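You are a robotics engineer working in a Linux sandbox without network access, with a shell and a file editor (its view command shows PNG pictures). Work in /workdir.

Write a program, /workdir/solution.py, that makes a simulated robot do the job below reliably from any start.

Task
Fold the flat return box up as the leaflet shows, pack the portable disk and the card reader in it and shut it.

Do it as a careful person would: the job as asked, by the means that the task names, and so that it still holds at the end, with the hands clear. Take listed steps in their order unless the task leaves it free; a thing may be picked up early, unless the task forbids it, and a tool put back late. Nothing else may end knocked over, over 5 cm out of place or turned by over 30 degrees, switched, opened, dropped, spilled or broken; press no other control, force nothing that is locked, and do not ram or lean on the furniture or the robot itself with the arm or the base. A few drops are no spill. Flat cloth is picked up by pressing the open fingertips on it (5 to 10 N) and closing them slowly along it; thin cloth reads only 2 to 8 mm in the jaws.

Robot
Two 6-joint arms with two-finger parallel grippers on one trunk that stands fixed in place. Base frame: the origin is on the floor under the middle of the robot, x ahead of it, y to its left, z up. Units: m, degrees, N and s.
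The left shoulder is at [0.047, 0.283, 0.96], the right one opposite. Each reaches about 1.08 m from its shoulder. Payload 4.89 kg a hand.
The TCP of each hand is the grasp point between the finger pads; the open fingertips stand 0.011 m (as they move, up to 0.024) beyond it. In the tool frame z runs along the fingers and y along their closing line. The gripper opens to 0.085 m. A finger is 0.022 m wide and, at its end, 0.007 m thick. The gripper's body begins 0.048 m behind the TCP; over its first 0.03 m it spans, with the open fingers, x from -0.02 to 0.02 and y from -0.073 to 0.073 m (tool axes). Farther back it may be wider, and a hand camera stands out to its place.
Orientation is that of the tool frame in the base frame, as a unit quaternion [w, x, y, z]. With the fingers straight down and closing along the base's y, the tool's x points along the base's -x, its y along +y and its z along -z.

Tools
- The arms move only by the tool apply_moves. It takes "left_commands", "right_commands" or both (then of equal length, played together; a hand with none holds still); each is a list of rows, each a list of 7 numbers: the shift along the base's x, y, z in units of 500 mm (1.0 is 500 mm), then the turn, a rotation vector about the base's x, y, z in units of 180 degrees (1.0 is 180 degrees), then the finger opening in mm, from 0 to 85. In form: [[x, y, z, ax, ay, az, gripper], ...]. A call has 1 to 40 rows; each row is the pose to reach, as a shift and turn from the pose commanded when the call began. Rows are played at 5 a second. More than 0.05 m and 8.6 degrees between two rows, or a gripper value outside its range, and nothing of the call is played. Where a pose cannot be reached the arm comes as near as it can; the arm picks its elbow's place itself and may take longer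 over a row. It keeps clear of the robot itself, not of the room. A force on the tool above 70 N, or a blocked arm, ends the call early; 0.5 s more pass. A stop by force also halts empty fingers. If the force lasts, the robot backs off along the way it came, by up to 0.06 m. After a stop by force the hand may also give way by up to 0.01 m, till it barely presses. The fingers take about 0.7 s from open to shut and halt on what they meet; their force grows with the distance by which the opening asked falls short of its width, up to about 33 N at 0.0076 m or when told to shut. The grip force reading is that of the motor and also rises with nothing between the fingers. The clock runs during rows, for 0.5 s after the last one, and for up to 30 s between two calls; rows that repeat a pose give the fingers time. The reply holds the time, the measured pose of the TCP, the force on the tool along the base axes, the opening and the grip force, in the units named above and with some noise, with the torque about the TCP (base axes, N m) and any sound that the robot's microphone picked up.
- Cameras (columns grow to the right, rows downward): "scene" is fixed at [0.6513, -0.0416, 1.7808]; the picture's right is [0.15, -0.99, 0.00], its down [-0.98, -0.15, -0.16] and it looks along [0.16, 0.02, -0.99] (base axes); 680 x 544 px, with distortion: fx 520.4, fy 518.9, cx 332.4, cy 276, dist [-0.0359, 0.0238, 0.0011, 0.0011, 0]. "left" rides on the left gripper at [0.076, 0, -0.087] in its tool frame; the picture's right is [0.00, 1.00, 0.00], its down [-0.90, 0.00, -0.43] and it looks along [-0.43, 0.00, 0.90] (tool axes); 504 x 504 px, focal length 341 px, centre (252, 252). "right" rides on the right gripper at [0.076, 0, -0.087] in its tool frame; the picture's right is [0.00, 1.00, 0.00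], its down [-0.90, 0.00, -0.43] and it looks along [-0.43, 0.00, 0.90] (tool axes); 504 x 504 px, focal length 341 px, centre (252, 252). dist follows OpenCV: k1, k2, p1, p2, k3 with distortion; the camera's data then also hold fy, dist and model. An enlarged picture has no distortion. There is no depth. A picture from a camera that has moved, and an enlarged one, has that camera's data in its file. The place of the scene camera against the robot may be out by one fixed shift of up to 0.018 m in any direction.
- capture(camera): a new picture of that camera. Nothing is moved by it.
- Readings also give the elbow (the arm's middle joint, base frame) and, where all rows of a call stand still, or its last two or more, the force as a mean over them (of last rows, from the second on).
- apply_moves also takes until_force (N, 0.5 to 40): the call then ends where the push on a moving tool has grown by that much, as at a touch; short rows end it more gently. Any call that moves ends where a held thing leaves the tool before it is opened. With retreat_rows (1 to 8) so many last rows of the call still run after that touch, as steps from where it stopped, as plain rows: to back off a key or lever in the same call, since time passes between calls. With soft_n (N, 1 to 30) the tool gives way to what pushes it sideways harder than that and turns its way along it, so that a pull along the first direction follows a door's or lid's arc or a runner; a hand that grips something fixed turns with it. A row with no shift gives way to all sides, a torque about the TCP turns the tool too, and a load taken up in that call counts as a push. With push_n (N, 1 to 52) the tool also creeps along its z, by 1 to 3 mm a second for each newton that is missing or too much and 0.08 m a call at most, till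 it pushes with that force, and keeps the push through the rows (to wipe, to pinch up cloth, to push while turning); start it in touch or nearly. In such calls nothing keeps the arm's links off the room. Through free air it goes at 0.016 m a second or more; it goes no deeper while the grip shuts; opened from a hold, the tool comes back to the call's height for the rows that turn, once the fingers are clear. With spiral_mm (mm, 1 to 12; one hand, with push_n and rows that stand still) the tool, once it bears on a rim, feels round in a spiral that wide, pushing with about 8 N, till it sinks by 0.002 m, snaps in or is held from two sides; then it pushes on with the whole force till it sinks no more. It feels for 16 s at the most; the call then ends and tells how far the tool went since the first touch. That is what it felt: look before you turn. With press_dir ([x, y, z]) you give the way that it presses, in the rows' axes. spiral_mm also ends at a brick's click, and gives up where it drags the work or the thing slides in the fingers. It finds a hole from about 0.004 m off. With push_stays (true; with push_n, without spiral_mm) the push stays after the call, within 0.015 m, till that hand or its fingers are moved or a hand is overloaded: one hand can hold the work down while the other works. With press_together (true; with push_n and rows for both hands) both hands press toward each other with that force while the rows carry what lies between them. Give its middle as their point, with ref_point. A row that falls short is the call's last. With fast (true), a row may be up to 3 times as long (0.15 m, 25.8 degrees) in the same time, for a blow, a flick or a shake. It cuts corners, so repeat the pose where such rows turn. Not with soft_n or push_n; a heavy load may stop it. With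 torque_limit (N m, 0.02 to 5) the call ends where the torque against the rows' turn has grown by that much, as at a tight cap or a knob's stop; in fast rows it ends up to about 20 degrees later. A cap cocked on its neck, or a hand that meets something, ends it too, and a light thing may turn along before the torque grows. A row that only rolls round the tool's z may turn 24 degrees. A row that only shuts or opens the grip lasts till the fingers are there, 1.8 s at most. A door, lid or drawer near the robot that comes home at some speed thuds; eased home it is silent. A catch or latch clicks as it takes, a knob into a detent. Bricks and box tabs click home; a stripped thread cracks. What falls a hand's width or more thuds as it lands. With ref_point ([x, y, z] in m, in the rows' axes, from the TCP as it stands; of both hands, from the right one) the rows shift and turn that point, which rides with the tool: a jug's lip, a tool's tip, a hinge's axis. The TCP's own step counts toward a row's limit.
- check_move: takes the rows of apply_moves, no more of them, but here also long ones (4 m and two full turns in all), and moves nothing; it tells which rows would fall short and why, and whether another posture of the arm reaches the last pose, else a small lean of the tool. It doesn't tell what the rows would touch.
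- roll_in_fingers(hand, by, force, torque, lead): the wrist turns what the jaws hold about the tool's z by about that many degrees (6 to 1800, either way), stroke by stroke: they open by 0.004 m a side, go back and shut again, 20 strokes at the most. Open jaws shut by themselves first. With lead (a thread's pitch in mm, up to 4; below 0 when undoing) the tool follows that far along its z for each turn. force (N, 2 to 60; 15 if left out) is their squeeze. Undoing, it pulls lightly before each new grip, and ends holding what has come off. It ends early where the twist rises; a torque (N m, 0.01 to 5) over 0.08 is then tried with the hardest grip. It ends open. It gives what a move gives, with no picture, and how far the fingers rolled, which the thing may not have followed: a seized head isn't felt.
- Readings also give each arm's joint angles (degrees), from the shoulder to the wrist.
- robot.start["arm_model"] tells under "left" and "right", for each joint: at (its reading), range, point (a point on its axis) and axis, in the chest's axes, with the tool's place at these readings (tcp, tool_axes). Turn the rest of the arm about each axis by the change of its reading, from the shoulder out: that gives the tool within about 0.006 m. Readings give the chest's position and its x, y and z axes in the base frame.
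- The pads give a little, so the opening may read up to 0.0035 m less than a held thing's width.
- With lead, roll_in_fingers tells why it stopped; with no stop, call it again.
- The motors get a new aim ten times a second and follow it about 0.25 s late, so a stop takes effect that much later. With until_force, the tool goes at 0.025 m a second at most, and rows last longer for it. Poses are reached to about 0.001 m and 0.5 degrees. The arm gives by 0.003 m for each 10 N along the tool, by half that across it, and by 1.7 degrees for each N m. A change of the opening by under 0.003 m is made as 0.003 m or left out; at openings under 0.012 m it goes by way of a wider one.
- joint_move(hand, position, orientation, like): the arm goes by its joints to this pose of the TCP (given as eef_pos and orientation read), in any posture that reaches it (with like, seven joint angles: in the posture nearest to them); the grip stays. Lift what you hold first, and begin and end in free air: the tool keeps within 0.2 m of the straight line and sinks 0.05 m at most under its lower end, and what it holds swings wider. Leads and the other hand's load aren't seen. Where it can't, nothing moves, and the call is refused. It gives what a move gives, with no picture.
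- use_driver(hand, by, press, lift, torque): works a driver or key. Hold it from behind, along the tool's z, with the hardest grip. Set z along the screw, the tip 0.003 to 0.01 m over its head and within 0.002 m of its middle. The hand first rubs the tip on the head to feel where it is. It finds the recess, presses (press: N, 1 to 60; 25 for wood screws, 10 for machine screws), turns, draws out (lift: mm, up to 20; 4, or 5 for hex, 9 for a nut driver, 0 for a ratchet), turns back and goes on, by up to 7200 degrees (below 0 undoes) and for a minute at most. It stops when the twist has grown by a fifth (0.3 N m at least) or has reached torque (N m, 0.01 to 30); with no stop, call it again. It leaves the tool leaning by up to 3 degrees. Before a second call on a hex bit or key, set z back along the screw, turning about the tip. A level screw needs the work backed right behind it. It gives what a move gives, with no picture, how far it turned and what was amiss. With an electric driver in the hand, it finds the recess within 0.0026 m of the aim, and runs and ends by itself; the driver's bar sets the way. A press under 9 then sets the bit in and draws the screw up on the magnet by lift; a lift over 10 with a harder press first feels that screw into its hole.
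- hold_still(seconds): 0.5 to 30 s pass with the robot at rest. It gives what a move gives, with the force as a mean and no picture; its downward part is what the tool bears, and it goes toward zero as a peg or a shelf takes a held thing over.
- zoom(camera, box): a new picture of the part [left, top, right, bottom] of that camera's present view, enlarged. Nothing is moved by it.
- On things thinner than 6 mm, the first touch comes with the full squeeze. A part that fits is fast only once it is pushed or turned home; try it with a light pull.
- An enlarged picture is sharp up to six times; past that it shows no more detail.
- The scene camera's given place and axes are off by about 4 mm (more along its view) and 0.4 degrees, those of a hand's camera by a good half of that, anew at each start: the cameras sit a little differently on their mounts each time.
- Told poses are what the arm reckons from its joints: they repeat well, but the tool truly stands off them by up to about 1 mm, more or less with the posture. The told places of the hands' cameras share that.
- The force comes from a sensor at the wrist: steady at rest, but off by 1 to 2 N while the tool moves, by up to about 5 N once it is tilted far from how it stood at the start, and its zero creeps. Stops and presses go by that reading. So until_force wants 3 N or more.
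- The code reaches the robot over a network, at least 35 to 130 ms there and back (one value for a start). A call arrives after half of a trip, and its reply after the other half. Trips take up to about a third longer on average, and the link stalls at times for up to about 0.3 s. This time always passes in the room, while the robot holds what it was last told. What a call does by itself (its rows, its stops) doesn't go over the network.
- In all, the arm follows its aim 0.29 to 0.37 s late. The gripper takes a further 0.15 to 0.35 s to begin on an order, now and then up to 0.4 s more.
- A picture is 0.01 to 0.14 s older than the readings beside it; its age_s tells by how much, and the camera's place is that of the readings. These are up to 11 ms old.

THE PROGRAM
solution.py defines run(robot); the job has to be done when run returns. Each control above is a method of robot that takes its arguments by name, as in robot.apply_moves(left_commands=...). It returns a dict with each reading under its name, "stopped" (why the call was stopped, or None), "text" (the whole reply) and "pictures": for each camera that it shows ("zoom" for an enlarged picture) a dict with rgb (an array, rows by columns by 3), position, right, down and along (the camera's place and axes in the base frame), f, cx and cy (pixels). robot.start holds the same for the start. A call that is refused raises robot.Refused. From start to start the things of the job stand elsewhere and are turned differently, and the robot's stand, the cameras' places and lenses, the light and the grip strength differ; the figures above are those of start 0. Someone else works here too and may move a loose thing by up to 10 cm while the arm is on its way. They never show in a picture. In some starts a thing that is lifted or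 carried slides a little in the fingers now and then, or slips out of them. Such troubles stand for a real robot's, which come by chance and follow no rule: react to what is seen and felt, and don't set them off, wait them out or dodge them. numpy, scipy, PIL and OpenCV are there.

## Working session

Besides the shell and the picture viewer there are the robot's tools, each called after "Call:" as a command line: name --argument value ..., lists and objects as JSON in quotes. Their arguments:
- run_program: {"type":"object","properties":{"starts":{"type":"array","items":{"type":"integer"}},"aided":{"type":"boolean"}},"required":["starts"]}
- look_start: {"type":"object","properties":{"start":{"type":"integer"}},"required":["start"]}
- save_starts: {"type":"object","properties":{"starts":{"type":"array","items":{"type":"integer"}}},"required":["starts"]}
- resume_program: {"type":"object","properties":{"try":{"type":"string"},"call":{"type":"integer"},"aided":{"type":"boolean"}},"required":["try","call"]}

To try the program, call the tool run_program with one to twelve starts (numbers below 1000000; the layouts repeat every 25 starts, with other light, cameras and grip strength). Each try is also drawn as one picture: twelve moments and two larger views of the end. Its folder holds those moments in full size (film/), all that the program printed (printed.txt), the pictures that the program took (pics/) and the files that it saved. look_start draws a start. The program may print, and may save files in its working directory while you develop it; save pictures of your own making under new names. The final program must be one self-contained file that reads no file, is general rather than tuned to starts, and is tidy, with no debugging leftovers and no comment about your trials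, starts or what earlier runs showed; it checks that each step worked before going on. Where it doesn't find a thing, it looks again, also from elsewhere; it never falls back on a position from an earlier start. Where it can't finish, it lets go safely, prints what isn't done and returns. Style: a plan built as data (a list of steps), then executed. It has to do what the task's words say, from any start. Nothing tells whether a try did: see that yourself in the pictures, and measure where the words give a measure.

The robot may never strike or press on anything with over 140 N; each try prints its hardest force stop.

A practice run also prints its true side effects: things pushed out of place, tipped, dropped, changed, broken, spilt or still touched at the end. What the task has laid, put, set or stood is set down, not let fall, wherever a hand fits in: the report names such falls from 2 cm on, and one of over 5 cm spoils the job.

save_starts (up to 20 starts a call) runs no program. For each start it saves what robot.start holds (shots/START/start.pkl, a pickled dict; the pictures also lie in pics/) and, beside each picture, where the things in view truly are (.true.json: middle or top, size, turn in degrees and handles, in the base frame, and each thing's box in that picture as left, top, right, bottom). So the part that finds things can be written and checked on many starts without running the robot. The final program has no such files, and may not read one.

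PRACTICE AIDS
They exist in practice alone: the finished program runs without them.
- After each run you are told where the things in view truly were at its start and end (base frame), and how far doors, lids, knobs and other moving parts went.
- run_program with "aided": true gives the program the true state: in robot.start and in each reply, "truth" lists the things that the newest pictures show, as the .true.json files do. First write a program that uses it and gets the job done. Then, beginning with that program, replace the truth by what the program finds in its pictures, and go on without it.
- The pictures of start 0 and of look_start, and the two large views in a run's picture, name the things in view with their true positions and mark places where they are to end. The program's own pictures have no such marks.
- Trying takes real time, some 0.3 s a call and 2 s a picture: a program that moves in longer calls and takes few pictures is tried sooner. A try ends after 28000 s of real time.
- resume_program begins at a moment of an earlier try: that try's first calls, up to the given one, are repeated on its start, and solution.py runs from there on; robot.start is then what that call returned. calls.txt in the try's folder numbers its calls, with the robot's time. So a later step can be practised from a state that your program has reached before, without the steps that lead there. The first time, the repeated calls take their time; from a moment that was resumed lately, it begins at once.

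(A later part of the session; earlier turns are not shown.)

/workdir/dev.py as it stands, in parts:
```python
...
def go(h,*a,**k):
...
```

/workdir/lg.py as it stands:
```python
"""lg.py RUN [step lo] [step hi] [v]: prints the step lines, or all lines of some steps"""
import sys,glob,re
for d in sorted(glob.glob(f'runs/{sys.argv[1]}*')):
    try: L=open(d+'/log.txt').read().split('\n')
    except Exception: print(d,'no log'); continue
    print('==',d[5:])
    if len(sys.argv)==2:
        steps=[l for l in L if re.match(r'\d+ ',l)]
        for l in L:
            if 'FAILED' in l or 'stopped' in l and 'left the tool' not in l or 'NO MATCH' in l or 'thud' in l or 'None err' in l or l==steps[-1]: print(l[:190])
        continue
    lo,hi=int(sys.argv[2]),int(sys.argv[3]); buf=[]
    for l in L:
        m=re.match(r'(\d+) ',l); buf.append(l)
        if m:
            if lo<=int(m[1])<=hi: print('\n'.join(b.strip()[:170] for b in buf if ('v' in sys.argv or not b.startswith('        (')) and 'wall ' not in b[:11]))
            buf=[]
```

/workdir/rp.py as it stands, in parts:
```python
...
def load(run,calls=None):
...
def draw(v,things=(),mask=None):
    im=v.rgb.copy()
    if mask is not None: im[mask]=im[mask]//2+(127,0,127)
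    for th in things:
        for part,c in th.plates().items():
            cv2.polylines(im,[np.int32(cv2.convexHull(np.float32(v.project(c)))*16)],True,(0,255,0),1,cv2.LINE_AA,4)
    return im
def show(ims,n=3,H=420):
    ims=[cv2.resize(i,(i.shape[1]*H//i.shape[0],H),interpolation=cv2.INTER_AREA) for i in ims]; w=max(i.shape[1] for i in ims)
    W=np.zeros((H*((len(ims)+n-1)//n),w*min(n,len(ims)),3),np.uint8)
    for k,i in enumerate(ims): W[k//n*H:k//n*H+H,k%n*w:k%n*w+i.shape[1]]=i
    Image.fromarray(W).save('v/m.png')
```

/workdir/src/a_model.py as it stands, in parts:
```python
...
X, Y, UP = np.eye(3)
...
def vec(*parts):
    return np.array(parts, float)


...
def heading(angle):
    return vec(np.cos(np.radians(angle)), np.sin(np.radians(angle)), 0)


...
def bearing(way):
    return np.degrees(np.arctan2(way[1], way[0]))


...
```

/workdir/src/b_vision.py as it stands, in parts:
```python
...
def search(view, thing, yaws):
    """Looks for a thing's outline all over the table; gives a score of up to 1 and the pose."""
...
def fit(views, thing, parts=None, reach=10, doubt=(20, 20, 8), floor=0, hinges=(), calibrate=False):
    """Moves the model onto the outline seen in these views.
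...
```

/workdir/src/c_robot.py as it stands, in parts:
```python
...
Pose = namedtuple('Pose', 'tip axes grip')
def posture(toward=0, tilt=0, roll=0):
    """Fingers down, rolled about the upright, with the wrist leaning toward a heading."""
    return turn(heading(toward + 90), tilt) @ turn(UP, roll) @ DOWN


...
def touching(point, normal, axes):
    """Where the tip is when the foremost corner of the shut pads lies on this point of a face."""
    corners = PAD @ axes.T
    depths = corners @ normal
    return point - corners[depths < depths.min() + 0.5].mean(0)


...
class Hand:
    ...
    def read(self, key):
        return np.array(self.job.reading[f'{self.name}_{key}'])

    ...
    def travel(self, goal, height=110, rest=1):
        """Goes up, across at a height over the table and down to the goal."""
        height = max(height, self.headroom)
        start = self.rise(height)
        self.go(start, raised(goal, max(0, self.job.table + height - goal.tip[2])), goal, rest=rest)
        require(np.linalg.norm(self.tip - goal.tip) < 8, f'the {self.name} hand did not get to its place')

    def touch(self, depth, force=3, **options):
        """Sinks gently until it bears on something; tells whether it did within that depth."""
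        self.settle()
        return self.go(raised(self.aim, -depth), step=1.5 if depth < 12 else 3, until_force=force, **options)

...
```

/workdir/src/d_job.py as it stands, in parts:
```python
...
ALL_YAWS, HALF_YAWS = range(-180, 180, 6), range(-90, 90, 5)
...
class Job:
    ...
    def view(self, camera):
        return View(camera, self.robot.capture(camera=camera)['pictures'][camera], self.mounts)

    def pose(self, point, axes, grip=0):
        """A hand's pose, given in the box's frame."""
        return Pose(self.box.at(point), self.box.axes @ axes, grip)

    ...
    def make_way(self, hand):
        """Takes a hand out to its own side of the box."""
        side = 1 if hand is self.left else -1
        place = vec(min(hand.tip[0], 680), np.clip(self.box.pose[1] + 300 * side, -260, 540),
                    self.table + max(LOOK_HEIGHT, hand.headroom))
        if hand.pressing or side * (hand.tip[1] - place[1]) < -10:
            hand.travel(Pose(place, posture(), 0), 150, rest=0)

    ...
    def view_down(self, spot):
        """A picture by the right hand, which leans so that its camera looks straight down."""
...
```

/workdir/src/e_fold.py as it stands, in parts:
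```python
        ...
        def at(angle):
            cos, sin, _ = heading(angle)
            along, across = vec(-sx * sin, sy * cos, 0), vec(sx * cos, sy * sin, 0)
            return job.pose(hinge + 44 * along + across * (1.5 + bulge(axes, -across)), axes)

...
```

```bash
cd /workdir; cat src/b_vision.py; cat rp.py; python3 lg.py 044_start8 16 16 v | head -8; python3 lg.py 044_start16 16 16 v;  python3 lg.py 044_start23 16 16 v
```

```text
# -------------------------------------------------------------------------------------- vision

GRID = 3.0
GRID_X = np.arange(450, 1200, GRID)
GRID_Y = np.arange(-560, 720, GRID)
MOUNT_DOUBT = {'scene': vec(12, 12, 12, 0.4, 0.4, 0.4), 'left': vec(2, 2, 3, 0.3, 0.3, 0.3),
               'right': vec(2, 2, 3, 0.3, 0.3, 0.3)}
Fit = namedtuple('Fit', 'share doubt')


class View:
    """A picture sorted into colours.  `mounts` holds each camera's error: a shift and a turn."""

    def __init__(self, camera, picture, mounts):
        self.camera, self.mounts = camera, mounts
        self.position = 1000 * np.array(picture['position'])
        self.axes = np.column_stack([picture[key] for key in ('right', 'down', 'along')])
        self.focal = vec(picture['f'], picture.get('fy', picture['f']))
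        self.centre = vec(picture['cx'], picture['cy']) - 0.5
        self.dist = picture.get('dist')
        rgb = cv2.GaussianBlur(np.float32(picture['rgb']), (0, 0), 0.7) + 6
        red, green, blue = np.moveaxis(rgb, 2, 0)
        self.shape = green.shape

        # Tints are taken against the table's, which cancels the camera's colour cast.
        warm, navy, usual = np.log(red / blue), np.log(blue / green), (-0.46, 0.17)
        for spread in (0.25, 0.15, 0.1):
            near = (np.hypot(warm - usual[0], 2 * (navy - usual[1])) < spread) & (green > 70)
            if near.mean() > 0.02:
                usual = np.median(warm[near]), np.median(navy[near])
        warm, navy = warm - usual[0], navy - usual[1]
        light = np.median(green[near]) if near.any() else 130
        self.colours = {
            'table': (abs(warm) < 0.22) & (abs(navy) < 0.11) & (green > 0.35 * light),
            'card': (warm > 0.68) & (warm < 1.6) & (green > 0.2 * light),
            'white': (warm > 0.25) & (warm < 0.68) & (green > 0.55 * light),
            'navy': (navy > 0.12) & (warm < 0),
        }
        self.colours['no card'] = self.colours['table'] | ((warm > 1.7) & (red > 0.5 * light))
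        # Each of these passes through zero where a thing of that colour borders on the table.
        self.borders = {'card': warm - 0.42, 'white': warm - 0.25, 'navy': navy - 0.12}

    def eye(self, mount=None):
        mount = self.mounts[self.camera] if mount is None else mount
        return self.position + self.axes @ mount[:3], self.axes @ turn(mount[3:], 1)

    def project(self, points, mount=None):
        position, axes = self.eye(mount)
        rays = (points - position) @ axes
        flat = rays[..., :2] / np.maximum(rays[..., 2:], 5)
        if self.dist is not None:
            k1, k2, p1, p2, k3 = self.dist
            x, y = flat[..., 0], flat[..., 1]
            r = np.minimum(x * x + y * y, 1.5)
            gain = 1 + r * (k1 + r * (k2 + r * k3))
            flat = np.stack([x * gain + 2 * p1 * x * y + p2 * (r + 2 * x * x),
                             y * gain + 2 * p2 * x * y + p1 * (r + 2 * y * y)], -1)
        return flat * self.focal + self.centre

    def cover(self, plates):
        """The pixels that these plates hide."""
        mask = np.zeros(self.shape, np.uint8)
        for corners in plates.values():
            fill_hull(mask, self.project(corners))
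        return mask

    def from_above(self, image, height):
        """An image of this view as it lies on the grid at a height."""
        grid = np.stack(np.broadcast_arrays(GRID_X[:, None], GRID_Y[None, :], height), -1)
        return sample(image, self.project(grid))


def fill_hull(mask, points):
    hull = cv2.convexHull(np.float32(np.clip(points, -8000, 8000)))
    cv2.fillConvexPoly(mask, np.int32(np.round(hull * 16)), 1, cv2.LINE_8, 4)


def sample(image, pixels):
    return cv2.remap(np.float32(image), np.float32(pixels), None, cv2.INTER_LINEAR)


def search(view, thing, yaws):
    """Looks for a thing's outline all over the table; gives a score of up to 1 and the pose."""
    height = thing.floor + thing.thickness / 2
    colours = view.colours
    own = colours[thing.colour] | colours['white'] if thing.colour == 'navy' else colours[thing.colour]
    ground = colours['table'] | (colours['card'] & (thing.colour != 'card'))
    own, ground, main = (view.from_above(mask, height) for mask in (own, ground, colours[thing.colour]))
    if thing.colour == 'card':
        own -= ground
    eye, along = view.eye()[0], view.axes[:, 2]
    middle = (eye + along * (height - eye[2]) / along[2])[:2]
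    half = int((max(np.abs(flat).max() for flat in thing.flat.values()) * 1.15 + 25) / GRID)
    best = 0.0, None
    for yaw in yaws:
        inside = np.zeros((2 * half + 1,) * 2, np.uint8)
        for corners in thing.plates(vec(*middle, yaw)).values():
            shadow = eye + (corners - eye) * ((eye[2] - height) / (eye[2] - corners[:, 2:]))
            fill_hull(inside, (shadow[:, 1::-1] - middle[::-1]) / GRID + half)
        ring = cv2.dilate(inside, np.ones((9, 9), np.uint8)) - inside

        def mean(image, mask):
            return cv2.filter2D(image, -1, np.float32(mask / mask.sum()), borderType=cv2.BORDER_CONSTANT)

        score = 0.6 * mean(own, inside) + 0.4 * mean(ground, ring)
        if thing.colour == 'navy':
            score *= np.minimum(1, mean(main, inside) / 0.2)
        i, j = np.unravel_index(score.argmax(), score.shape)
        if score[i, j] > best[0]:
            best = score[i, j], vec(GRID_X[i], GRID_Y[j], yaw)
    return best


def find_edges(view, thing, plates, parts, reach):
    """Pairs points of the model's outline with the border seen within `reach` mm of each.

    Gives the points as weights on the plates' corners, the border's pixels and normals, and the
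    number of points that are in plain view.
    """
    corners = np.vstack(list(plates.values()))
    weights, first = [], 0
    for part, plate in plates.items():
        if part in parts:
            hull = first + cv2.convexHull(np.float32(view.project(plate)), returnPoints=False)[:, 0]
            for i, j in zip(hull, np.roll(hull, -1)):
                count = int(np.linalg.norm(corners[j] - corners[i]) / 4)
                weights += [(i, j, (k + 0.5) / count) for k in range(1, count - 1)]
        first += len(plate)
    i, j, t = np.transpose(weights)
    blend = np.zeros((len(t), len(corners)))
    blend[np.arange(len(t)), i.astype(int)], blend[np.arange(len(t)), j.astype(int)] = 1 - t, t
    points = blend @ corners
    pixels = view.project(points)
    along = view.project(points + 0.01 * (corners[j.astype(int)] - corners[i.astype(int)])) - pixels
    normals = along[:, ::-1] * (1, -1) / np.maximum(np.linalg.norm(along, axis=1, keepdims=True), 1e-9)
    scale = view.focal[0] / np.linalg.norm(points - view.position, axis=1)

    def profile(image, offsets):
        return sample(image, pixels[:, None] + normals[:, None] * np.asarray(offsets)[..., None])

    free = ((profile(view.cover(plates), [2, 4, 7]).max(1) < 0.1)
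            & (pixels > 4).all(1) & (pixels < np.subtract(view.shape[::-1], 5)).all(1))
    offsets = np.arange(-(int(reach * scale.max()) + 5), int(reach * scale.max()) + 6)
    border, own, table = (profile(image, offsets) for image in (
        view.borders[thing.colour], view.colours[thing.colour], view.colours['table']))
    k = np.arange(4, len(offsets) - 4)
    crossing = ((border[:, k] > 0) & (border[:, k + 1] <= 0)
                & (own[:, k - 1] + own[:, k - 2] + own[:, k - 3] + own[:, k - 4] > 1.5)
                & (table[:, k + 2] + table[:, k + 3] + table[:, k + 4] > 2))
    place = offsets[k] + border[:, k] / np.maximum(border[:, k] - border[:, k + 1], 1e-6)
    place = np.where(crossing, place, 1e4)
    place = place[np.arange(len(place)), np.abs(place).argmin(1)]
    found = free & (np.abs(place) < reach * scale + 1)
    zero = len(offsets) // 2
    plain = found | (free & (table[:, zero - 4] + own[:, zero - 4] > 0.5)
                     & (table[:, zero + 4] + own[:, zero + 4] > 0.5))
    return blend[found], (pixels + normals * place[:, None])[found], normals[found], plain.sum()


def fit(views, thing, parts=None, reach=10, doubt=(20, 20, 8), floor=0, hinges=(), calibrate=False):
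    """Moves the model onto the outline seen in these views.

    The pose is fitted within `doubt`, and if asked also the floor's height, the angles of some
    creases and the cameras' mounts.  Gives the share of the outline that then matches, and the
    doubt that is left in the pose.
    """
    cameras = sorted({view.camera for view in views}) if calibrate else []
    mounts = views[0].mounts
    state = np.concatenate([thing.pose, [thing.floor], [thing.angles[hinge] for hinge in hinges]]
                           + [mounts[camera] for camera in cameras])
    spread = np.concatenate([doubt, [floor + 1e-3], [15.0] * len(hinges)]
                            + [MOUNT_DOUBT[camera] for camera in cameras])
    own = 4 + len(hinges)
    prior = np.concatenate([state[:own], np.zeros(6 * len(cameras))])

    def misses(state):
        plates = thing.plates(state[:3], state[3], zip(hinges, state[4:own]))
        corners = np.vstack(list(plates.values()))
        varied = dict(zip(cameras, state[own:].reshape(-1, 6)))
        return np.concatenate([
            ((view.project(blend @ corners, varied.get(view.camera)) - pixels) * normals).sum(1)
            for view, (blend, pixels, normals, _) in zip(views, edges)])

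    for span in (reach, reach, 0.6 * reach, 0.4 * reach, 4, 3, 2.5):
        plates = thing.plates()
        edges = [find_edges(view, thing, plates, parts or plates, max(span, 2.5)) for view in views]
        miss = misses(state)
        if len(miss) < 12:
            return Fit(0.0, np.array(doubt, float))
        slopes = np.column_stack([(misses(state + step) - miss) / 0.05 for step in 0.05 * np.eye(len(state))])
        step = np.zeros(len(state))
        for _ in range(4):
            weight = 0.25 / (1 + ((miss + slopes @ step) / (0.3 * span)) ** 2) ** 2
            stiffness = slopes.T @ (slopes * weight[:, None]) + np.diag(spread ** -2.0)
            step = np.linalg.solve(stiffness, (prior - state) / spread ** 2 - slopes.T @ (weight * miss))
        state = state + step
        thing.pose, thing.floor = state[:3], state[3]
        thing.angles.update(zip(hinges, state[4:own]))
        mounts.update(zip(cameras, state[own:].reshape(-1, 6)))
    return Fit((np.abs(misses(state)) < 2).sum() / sum(edge[3] for edge in edges),
               np.sqrt(np.diag(np.linalg.inv(stiffness))[:3]))


def fitting_angles(views, thing, hinge, angles):
    """The least and the greatest of these angles of a crease at which the outline is as seen."""
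    votes = [view.colours['card'].astype(np.int8) - view.colours['no card'] for view in views]
    scores = np.array([sum(vote[view.cover(thing.plates(angles={hinge: angle})) > 0].sum()
                           for view, vote in zip(views, votes)) for angle in angles])
    good = np.asarray(angles)[scores >= scores.max() - 30 - 0.03 * np.ptp(scores)]
    return good.min(), good.max()


def table_corner(views, height):
    """The x of the table's edge that faces the robot, and the y of its right edge."""
    table = np.max([view.from_above(view.colours['table'], height) for view in views], 0)
    corner = []
    for grid, counts in ((GRID_X, table.sum(1)), (GRID_Y, table.sum(0))):
        rise = [np.min(counts[i:i + 8]) - np.max(counts[i - 8:i]) for i in range(8, len(grid) * 2 // 5)]
        corner.append(grid[8 + int(np.argmax(rise))])
    return np.array(corner)
"""replay helpers: load(run) -> list of (call, camera, view, truth, job)"""
import pickle,json,types,sys,glob,time
exec(''.join(open(f).read() for f in sorted(glob.glob('src/*.py'))))
from PIL import Image
np.set_printoptions(precision=1,suppress=True,linewidth=200)
_d=open('dev.py').read(); exec(_d[_d.index('PIV='):_d.index('class Spy')]); exec(_d[_d.index('def truepose'):_d.index('def report')])
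START=pickle.load(open('shots/0/start.pkl','rb'))
def load(run,calls=None):
    d=glob.glob(f'runs/{run}')[0]
    for n,c,p,t,s in pickle.load(open(d+'/pics.pkl','rb')):
        if calls and n not in calls: continue
        job=Job(types.SimpleNamespace(start=START)); st=pickle.loads(s)
        job.box.pose,job.box.floor,job.box.angles=st.pop('box')
        for k,v in st.pop('items').items(): job.items[k].pose,job.items[k].floor=v
        st.pop('hands'); job.__dict__.update(st)
        p={**p,'rgb':cv2.imdecode(p['rgb'],1)}
        v=View(c,p,job.mounts); v.rgb=p['rgb']
        yield n,c,v,t,job
def draw(v,things=(),mask=None):
    im=v.rgb.copy()
    if mask is not None: im[mask]=im[mask]//2+(127,0,127)
    for th in things:
        for part,c in th.plates().items():
            cv2.polylines(im,[np.int32(cv2.convexHull(np.float32(v.project(c)))*16)],True,(0,255,0),1,cv2.LINE_AA,4)
    return im
def show(ims,n=3,H=420):
    ims=[cv2.resize(i,(i.shape[1]*H//i.shape[0],H),interpolation=cv2.INTER_AREA) for i in ims]; w=max(i.shape[1] for i in ims)
    W=np.zeros((H*((len(ims)+n-1)//n),w*min(n,len(ims)),3),np.uint8)
    for k,i in enumerate(ims): W[k//n*H:k//n*H+H,k%n*w:k%n*w+i.shape[1]]=i
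    Image.fromarray(W).save('v/m.png')
== 044_start8
(285) travel r [ 112.8 -283.6  149.8] F [0.5 0.5 0. ] gap 0.0
[286] seen card reader [ 914.7 -112.4  -31.2] err [-0.3  0.6 -0.2]
(288) travel r [ 148.  -233.8   42.7] F [-0.   0.4 -0.2] gap 66.0
(291) travel r [ 112.  -283.1  150. ] F [ 0.5  0.5 -0.3] gap 0.0
[292] seen card reader [ 914.8 -112.4  -31.2] err [-0.2  0.6 -0.2]
(294) travel r [ 147.8 -234.    42.4] F [-0.3  0.2 -0.1] gap 66.0
(297) travel r [ 111.7 -282.5  150.5] F [0.6 0.7 0. ] gap 0.0
== 044_start16
(273) travel r [ 219.3 -501.7  149.8] F [0.5 0.7 0.4] gap 0.0
[274] seen card reader [1024.1 -328.   -61.2] err [ 0.1  1.  -0.2]
(275) travel r [ 299.3 -426.8   30.8] F [0.3 0.7 1.1] gap 54.5
(276) touch r [ 298.6 -427.3    8.4] F [0.8 0.7 0.9] gap 54.5
(277) slide r [ 263.5 -446.2    9.1] F [2.1 2.6 3.1] gap 54.5
(278) slide r [ 268.7 -443.1    8.2] F [0.3 0.8 0.3] gap 54.5
(279) travel r [ 191.8 -514.9  150. ] F [0.4 0.9 0.6] gap 0.0
[280] seen card reader [ 998.  -342.8  -61.1] err [-0.   0.2 -0.1]
(281) travel r [ 228.1 -469.    44.2] F [-0.7  0.3  0.6] gap 66.1
(283) take r [ 228.5 -469.1   22.9] F [-0.7  0.3  0.7] gap 66.1
(284) touch r [ 228.5 -469.1    4.7] F [-0.8  0.3  0.8] gap 66.1
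(285) set_jaws r [ 228.6 -469.     5. ] F [-0.8  0.5  0.8] gap 44.1
[286] stopped: stopped in row 15 (right hand): the held thing left the tool; the commanded pose is now the measured one
(287) travel r [ 227.7 -468.7   25. ] F [-0.4  0.1  0.5] gap 0.0
(288) touch r [ 227.4 -468.8    4.6] F [-0.7  0.   1.6] gap 0.0 touch
16 pack the card reader FAILED [288] Trouble('the right hand was stopped in row 15 (right hand): the held thing left the tool; the comm') line [1300, 1271, 1454]
== 044_start23
(281) travel r [ 29.8  87.4 150.2] F [0.4 0.7 0.3] gap 0.0
[282] seen card reader None err
(283) travel r [-33.8 -49.1 149.4] F [-0.3  0.5  0.4] gap 0.0
(285) travel r [ 16.2 -32.2 150.6] F [0.  0.6 0.2] gap 0.0
[286] seen card reader None err
(287) travel r [-181.2 -381.9  229.4] F [0.4 0.8 0.4] gap 0.0
(289) travel r [ 30.3  87.4 150.3] F [0.4 1.3 0.9] gap 0.0
[290] seen card reader None err
(291) travel r [ -15.6 -273.8  150.4] F [-0.3  0.9  0.4] gap 0.0
(293) travel r [  46.8 -273.3  149.5] F [1.  0.8 0.7] gap 0.0
[294] seen card reader [1006.8 -126.3  -66.1] err [-2.2 -1.3 -0.1]
16 pack the card reader FAILED [294] Trouble('the card reader cannot be pushed to a better place') line [1300, 1251, 1227]
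```

```bash
cd /workdir; cat > t1.py <<'E'
exec(open('rp.py').read())
ims=[]
for n,c,v,t,job in load('044_start8',[289]):
    it=job.items['card reader']; p=it.pose.copy(); r=fit([v],it,reach=8); print(n,r,it.pose-p); ims.append(draw(v,[it]))
for n,c,v,t,job in load('044_start16',[282]):
    it=job.items['card reader']; p=it.pose.copy(); r=fit([v],it,reach=8); print(n,r,it.pose-p); ims.append(draw(v,[it]))
for n,c,v,t,job in load('044_start23'):
    if n<30 and c=='scene' or n in(282,284,288,294):
        it=job.items['card reader']; s,it.pose=search(v,it,HALF_YAWS); print(n,c,s,it.pose)
        if n in(282,284,288,294): ims.append(draw(v,[it],v.colours['white']))
show(ims)
E
python3 t1.py
```

```text
289 Fit(share=np.float64(0.5740740740740741), doubt=array([0.4, 0.3, 0.6])) [-0.5 -0.   0.3]
282 Fit(share=np.float64(0.9629629629629629), doubt=array([0.2, 0.3, 0.6])) [ 0.8 -0.1 -0. ]
3 scene 0.5931943 [1020. -101.  -80.]
22 scene 0.5329702 [ 918. -350.  -60.]
282 right 0.75920284 [999. 253. -90.]
284 right 0.6184063 [792. 139. -85.]
288 scene 0.8283546 [1011.  439.  -90.]
294 right 0.86041164 [1008. -125.  -60.]
```

View /workdir/v/m.png

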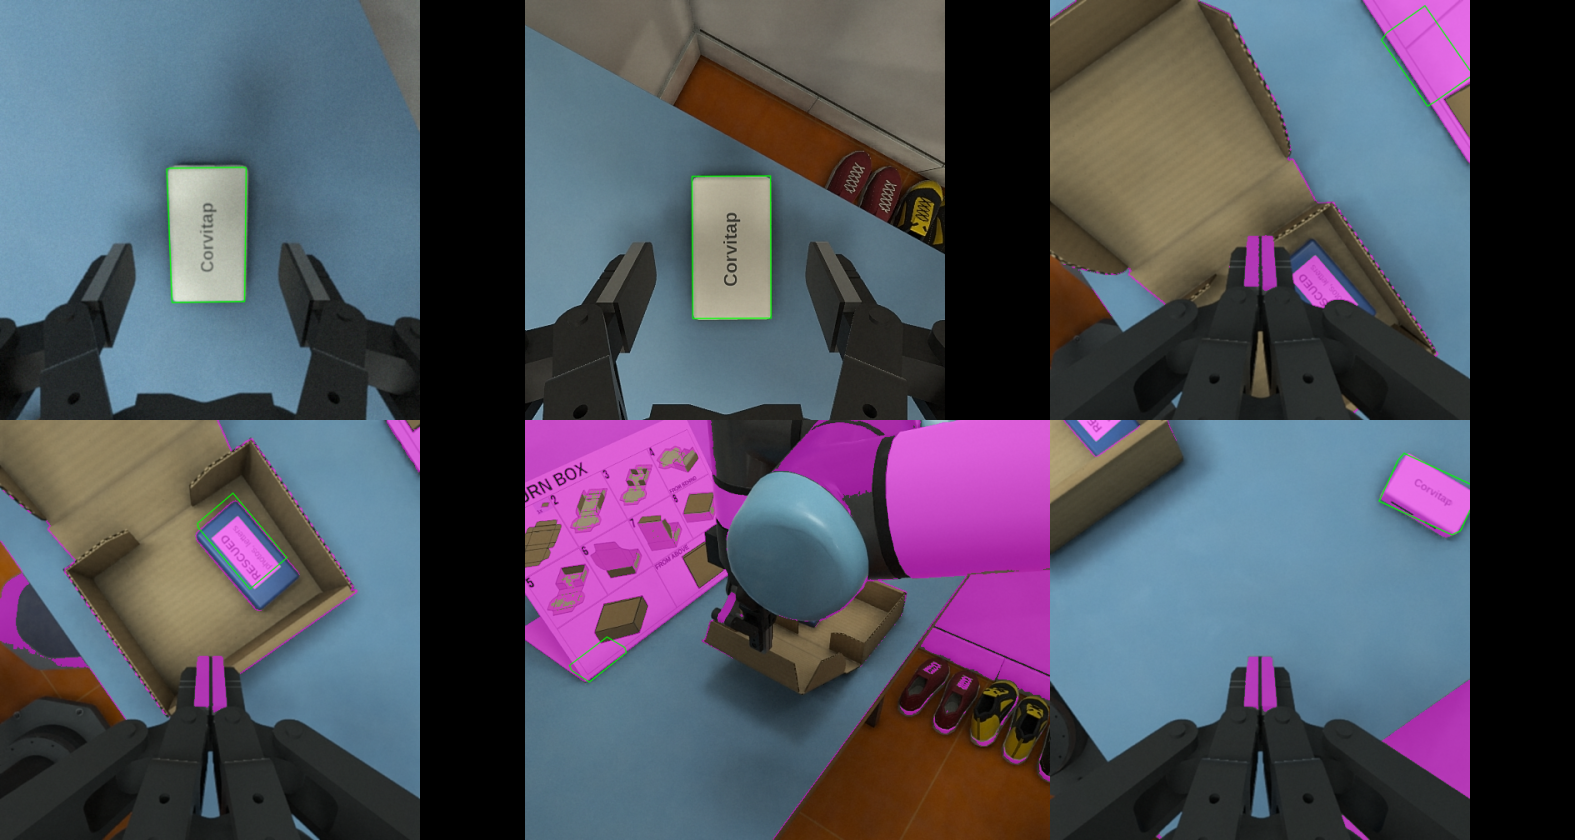

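```bash
cd /workdir; cat > x2.py <<'E'
def EXTRA(job):
    hand=job.right; job.make_way(job.left)
    for name,F in (('card reader',5),('portable disk',10)):
        item=job.items[name]
        job.view('right'); job.view('scene'); t=job.robot.T[name]; item.pose=vec(*(1000*np.array(t['centre'][:2])),t['yaw'])
        toward=bearing(hand.arm.points[0]-item.at(0,0,0)); tilt=45 if name=='card reader' else 20
        axes=posture(toward,tilt,toward+180)
        tip=touching(item.at(0,0,item.thickness),UP,axes)
        hand.travel(Pose(tip+6*UP,axes,0),90); r=hand.touch(12,F)
        f0=hand.force; hand.go(hand.aim,rest=3); f1=hand.force
        way=heading(toward if name=='card reader' else -90)
        hand.go(hand.aim._replace(tip=hand.aim.tip+60*way),step=10,rest=2,push_n=F,press_dir=[0,0,-1]); f2=hand.force
        v=job.view_down(item.pose); t=job.robot.fresh[name]
        print(name,r,f0,f1,f2,'moved',1000*np.array(t['centre'][:2])-item.pose[:2],t['yaw']-item.pose[2])
E
python3 build.py last=1 loud=0 keep=0 extra=x2.py
```

```text
(no output)
```

Call:
run_program --starts '[23,16]' --aided true

```text
start 23: the program ran to its end; ended at 86 s after 39 calls; force stops 0; side effects: none; picture: runs/045_start23/film.png
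truly, at the start (base frame, m): flat return box middle [0.78, 0.157, 0.741], turned 17.0 degrees; portable disk middle [0.759, -0.179, 0.748], turned -176.0 degrees; flat return box inside top [0.779, 0.159, 0.743], turned 17.0 degrees; card reader middle [1.009, -0.125, 0.748], turned -66.0 degrees; flat return box left front ear middle [0.698, 0.024, 0.741], turned to -0.0 degrees (shut 90.0, open 0.0); flat return box lid flap middle [0.692, 0.438, 0.741], turned to 0.0 degrees (shut 90.0, open 0.0); flat return box lid middle [0.72, 0.349, 0.741], turned to 0.0 degrees (shut 90.0, open 0.0); flat return box left lid wing middle [0.616, 0.32, 0.741], turned to 0.0 degrees (shut 90.0, open 0.0); flat return box right lid wing middle [0.821, 0.384, 0.741], turned to 0.0 degrees (shut 90.0, open 0.0); flat return box back wall middle [0.749, 0.256, 0.741], turned to -0.0 degrees (shut 90.0, open 0.0); flat return box left back ear middle [0.636, 0.22, 0.741], turned to 0.0 degrees (shut 90.0, open 0.0); flat return box left side middle [0.667, 0.122, 0.741], turned to 0.0 degrees (shut 90.0, open 0.0); flat return box right back ear middle [0.862, 0.29, 0.741], turned to 0.0 degrees (shut 90.0, open 0.0); flat return box inner wall middle [0.828, 0.002, 0.741], turned to -0.0 degrees (shut 90.0, open 0.0); flat return box wall top middle [0.819, 0.03, 0.741], turned to -0.0 degrees (shut 90.0, open 0.0); flat return box front wall middle [0.81, 0.058, 0.741], turned to -0.0 degrees (shut 90.0, open 0.0)
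truly, at the end (base frame, m): flat return box middle [0.78, 0.157, 0.741], turned 17.0 degrees; portable disk middle [0.759, -0.178, 0.748], turned -176.0 degrees; flat return box inside top [0.779, 0.159, 0.743], turned 17.0 degrees; card reader middle [1.009, -0.125, 0.748], turned -66.0 degrees; flat return box left front ear middle [0.698, 0.024, 0.742], turned to -0.0 degrees (shut 90.0, open 0.0); flat return box inner wall middle [0.828, 0.002, 0.741], turned to -0.0 degrees (shut 90.0, open 0.0); flat return box wall top middle [0.819, 0.03, 0.741], turned to -0.0 degrees (shut 90.0, open 0.0); flat return box lid flap middle [0.692, 0.438, 0.741], turned to 0.0 degrees (shut 90.0, open 0.0); flat return box front wall middle [0.81, 0.058, 0.741], turned to -0.0 degrees (shut 90.0, open 0.0); flat return box left lid wing middle [0.616, 0.32, 0.742], turned to 0.0 degrees (shut 90.0, open 0.0); flat return box left side middle [0.667, 0.122, 0.742], turned to 0.0 degrees (shut 90.0, open 0.0); flat return box lid middle [0.72, 0.349, 0.742], turned to -0.0 degrees (shut 90.0, open 0.0); flat return box right front ear middle [0.923, 0.094, 0.742], turned to -0.0 degrees (shut 90.0, open 0.0); flat return box right lid wing middle [0.821, 0.384, 0.742], turned to -0.0 degrees (shut 90.0, open 0.0); flat return box left back ear middle [0.636, 0.22, 0.742], turned to 0.0 degrees (shut 90.0, open 0.0); flat return box back wall middle [0.749, 0.256, 0.742], turned to 0.0 degrees (shut 90.0, open 0.0)
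truly, parts that move: flat return box left front ear turns from 90 (shut) to 0 (open) degrees: -0 at the start, -0 to -0 on the way, -0 at the end; flat return box lid flap turns from 90 (shut) to 0 (open) degrees: 0 at the start, 0 to 0 on the way, 0 at the end; flat return box lid turns from 90 (shut) to 0 (open) degrees: 0 at the start, 0 to 0 on the way, -0 at the end; flat return box left lid wing turns from 90 (shut) to 0 (open) degrees: 0 at the start, 0 to 0 on the way, 0 at the end; flat return box right lid wing turns from 90 (shut) to 0 (open) degrees: 0 at the start, 0 to 0 on the way, -0 at the end; flat return box back wall turns from 90 (shut) to 0 (open) degrees: -0 at the start, -0 to -0 on the way, 0 at the end; flat return box left back ear turns from 90 (shut) to 0 (open) degrees: 0 at the start, 0 to 0 on the way, 0 at the end; flat return box left side turns from 90 (shut) to 0 (open) degrees: 0 at the start, 0 to 0 on the way, 0 at the end
Done.
card reader True [0.3 0.8 1.3] [0.8 1.  0.6] [ 0.4  1.6 -0.2] moved [0. 0.] 0.0
portable disk True [0.3 1.5 1.4] [0.  1.2 1.2] [0.8 0.9 0.2] moved [0. 1.] 0.0

start 16: the program ran to its end; ended at 84 s after 37 calls; force stops 0; side effects: none; picture: runs/045_start16/film.png
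truly, at the start (base frame, m): flat return box middle [0.812, 0.089, 0.741], turned 1.0 degrees; portable disk middle [0.843, -0.249, 0.748], turned -138.0 degrees; flat return box inside top [0.812, 0.091, 0.743], turned 1.0 degrees; card reader middle [1.024, -0.329, 0.748], turned -61.0 degrees; flat return box inner wall middle [0.814, -0.073, 0.741], turned to -0.0 degrees (shut 90.0, open 0.0); flat return box left front ear middle [0.695, -0.015, 0.741], turned to -0.0 degrees (shut 90.0, open 0.0); laser pickup middle [0.728, 0.65, 0.745], turned -80.0 degrees; flat return box wall top middle [0.813, -0.044, 0.741], turned to -0.0 degrees (shut 90.0, open 0.0); flat return box front wall middle [0.813, -0.014, 0.741], turned to -0.0 degrees (shut 90.0, open 0.0)
truly, at the end (base frame, m): flat return box middle [0.812, 0.089, 0.741], turned 1.0 degrees; portable disk middle [0.843, -0.249, 0.748], turned -138.0 degrees; flat return box inside top [0.812, 0.091, 0.743], turned 1.0 degrees; card reader middle [1.024, -0.329, 0.748], turned -61.0 degrees; flat return box inner wall middle [0.814, -0.073, 0.741], turned to -0.0 degrees (shut 90.0, open 0.0); flat return box wall top middle [0.813, -0.044, 0.741], turned to -0.0 degrees (shut 90.0, open 0.0); flat return box front wall middle [0.813, -0.014, 0.741], turned to -0.0 degrees (shut 90.0, open 0.0); flat return box left front ear middle [0.695, -0.015, 0.742], turned to -0.0 degrees (shut 90.0, open 0.0); flat return box left lid wing middle [0.702, 0.292, 0.742], turned to 0.0 degrees (shut 90.0, open 0.0); flat return box right front ear middle [0.931, -0.012, 0.742], turned to -0.0 degrees (shut 90.0, open 0.0); flat return box lid flap middle [0.808, 0.384, 0.741], turned to 0.0 degrees (shut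 90.0, open 0.0); flat return box lid middle [0.809, 0.291, 0.742], turned to -0.0 degrees (shut 90.0, open 0.0); flat return box left back ear middle [0.692, 0.19, 0.742], turned to 0.0 degrees (shut 90.0, open 0.0); flat return box left side middle [0.693, 0.088, 0.742], turned to 0.0 degrees (shut 90.0, open 0.0)
truly, parts that move: flat return box inner wall turns from 90 (shut) to 0 (open) degrees: -0 at the start, -0 to -0 on the way, -0 at the end; flat return box left front ear turns from 90 (shut) to 0 (open) degrees: -0 at the start, -0 to -0 on the way, -0 at the end; flat return box wall top turns from 90 (shut) to 0 (open) degrees: -0 at the start, -0 to -0 on the way, -0 at the end; flat return box front wall turns from 90 (shut) to 0 (open) degrees: -0 at the start, -0 to -0 on the way, -0 at the end; flat return box left lid wing turns from 90 (shut) to 0 (open) degrees: 0 at the start, 0 to 0 on the way, 0 at the end; flat return box lid flap turns from 90 (shut) to 0 (open) degrees: 0 at the start, 0 to 0 on the way, 0 at the end; flat return box lid turns from 90 (shut) to 0 (open) degrees: 0 at the start, 0 to 0 on the way, -0 at the end; flat return box left back ear turns from 90 (shut) to 0 (open) degrees: 0 at the start, 0 to 0 on the way, 0 at the end
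Done.
card reader True [1.1 0.7 1.4] [0.9 0.7 1. ] [0.7 0.8 0.5] moved [0. 0.] 0.0
portable disk True [0.2 0.1 0.7] [0.4 0.3 0.5] [0.7 0.7 0.2] moved [0. 0.] 0.0
```

```bash
cd /workdir; sed -n 40,80p dry.py; python3 - <<'E'
import json,glob,numpy as np
for n in range(25):
    T={}
    for f in glob.glob(f'shots/{n}/**/*.true.json',recursive=True):
        d=json.load(open(f)); d=d['things'] if isinstance(d,dict) else d
        for t in d: T[t['name']]=t
    print(n,[(k[:4],np.round(1000*np.array(T[k]['centre'][:2])).astype(int).tolist(),int(T[k]['yaw'])) for k in('portable disk','card reader') if k in T])
E
```

```text
    room_between=rb; _ap(h,rows); room_between=_rb
Hand.keep_apart=ap
_sj=Hand.set_jaws
def sj(h,g,rest=2):
    _sj(h,g,rest)
    if g==0: h.job.reading[h.name+'_finger_gap']=0.003
Hand.set_jaws=sj
_sl=slide
def slide(job,item,good):
    b=item.pose; _sl(job,item,good); TRUE[item.name]=item.pose; print('      slide',item.name,b,'->',item.pose)
_sd=set_down
def set_down(job,item,g,x):
    if V: print('      grasp',g.tilt,g.flip)
    _sd(job,item,g,x); TRUE[item.name]=vec(*job.box.at(47 if x>0 else x,3,0)[:2],90)
for s in [int(a) for a in sys.argv[1:] if a.isdigit()]:
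    d=pickle.load(open(f'shots/{s}/start.pkl','rb')); T={}
    for f in glob.glob(f'shots/{s}/pics/*.true.json'): T.update({t['name']:t for t in json.load(open(f))['things']})
    TRUE={k.replace('flat return ',''):vec(t['centre'][0]*1000,t['centre'][1]*1000,t['yaw']) for k,t in T.items() if k in('flat return box','portable disk','card reader')}
    TRUE.setdefault('card reader',vec(1010,-120,-66))
    EDGE=_tc([View('scene',d['pictures']['scene'],{'scene':np.zeros(6)})],740)
    r=Fake(d); job=Job(r); print('start',s)
    only=[int(a[1:]) for a in sys.argv if a[0]=='@']
    for i,st in enumerate(PLAN):
        ROOM[0]=1e3; r.bad=[]; r.elbow=99
        if only and i not in only: continue
        try: st.action(job,*st.arguments)
        except Trouble as e: print('      TROUBLE',e)
        if i==0: job.box.floor=740; [setattr(it,'floor',740) for it in job.items.values()]
        if V or r.bad or ROOM[0]<(8 if i not in (9,17) else -3): print(f'  {i} {st.name}: t {r.t:.0f} pics {r.pics} room {ROOM[0]:.0f} elbow {r.elbow:.0f}',len(r.bad),r.bad[:1],r.bad[-1:])
0 [('port', [735, -142], -48), ('card', [958, -103], 65)]
1 [('port', [771, -181], -24), ('card', [995, -183], -131)]
2 [('port', [844, -197], -48), ('card', [714, -75], -108)]
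3 [('port', [687, -129], -137), ('card', [783, -176], -90)]
4 [('port', [842, -132], -28), ('card', [1021, -198], -165)]
5 [('port', [703, -127], -49), ('card', [882, -159], -65)]
6 [('port', [684, -104], -57), ('card', [814, -102], -121)]
7 [('port', [833, -213], 141), ('card', [960, -90], 83)]
8 [('port', [782, -95], -90), ('card', [915, -113], -31)]
9 [('port', [829, -180], -21), ('card', [813, -44], -60)]
10 [('port', [672, -184], -106), ('card', [808, -78], -69)]
11 [('port', [711, -260], 134), ('card', [895, -246], 51)]
12 [('port', [700, -188], 78), ('card', [891, -192], 177)]
13 [('port', [914, -212], 140), ('card', [721, -103], -17)]
14 [('port', [688, -199], -72), ('card', [890, -234], 159)]
15 [('port', [728, -127], -137), ('card', [963, -145], -138)]
16 [('port', [843, -249], -138), ('card', [1024, -329], -61)]
17 [('port', [799, -160], -38), ('card', [961, -164], 97)]
18 [('port', [1008, -60], -59), ('card', [785, -98], -70)]
19 [('port', [752, -58], 84), ('card', [960, -58], -71)]
20 [('port', [720, -93], -47), ('card', [928, -181], 98)]
21 [('port', [752, -110], 17), ('card', [994, -121], -47)]
22 [('port', [795, -149], 13), ('card', [816, -12], 162)]
23 [('port', [759, -179], -176), ('card', [1009, -125], -66)]
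24 [('port', [868, -84], 170), ('card', [747, -113], -15)]
```

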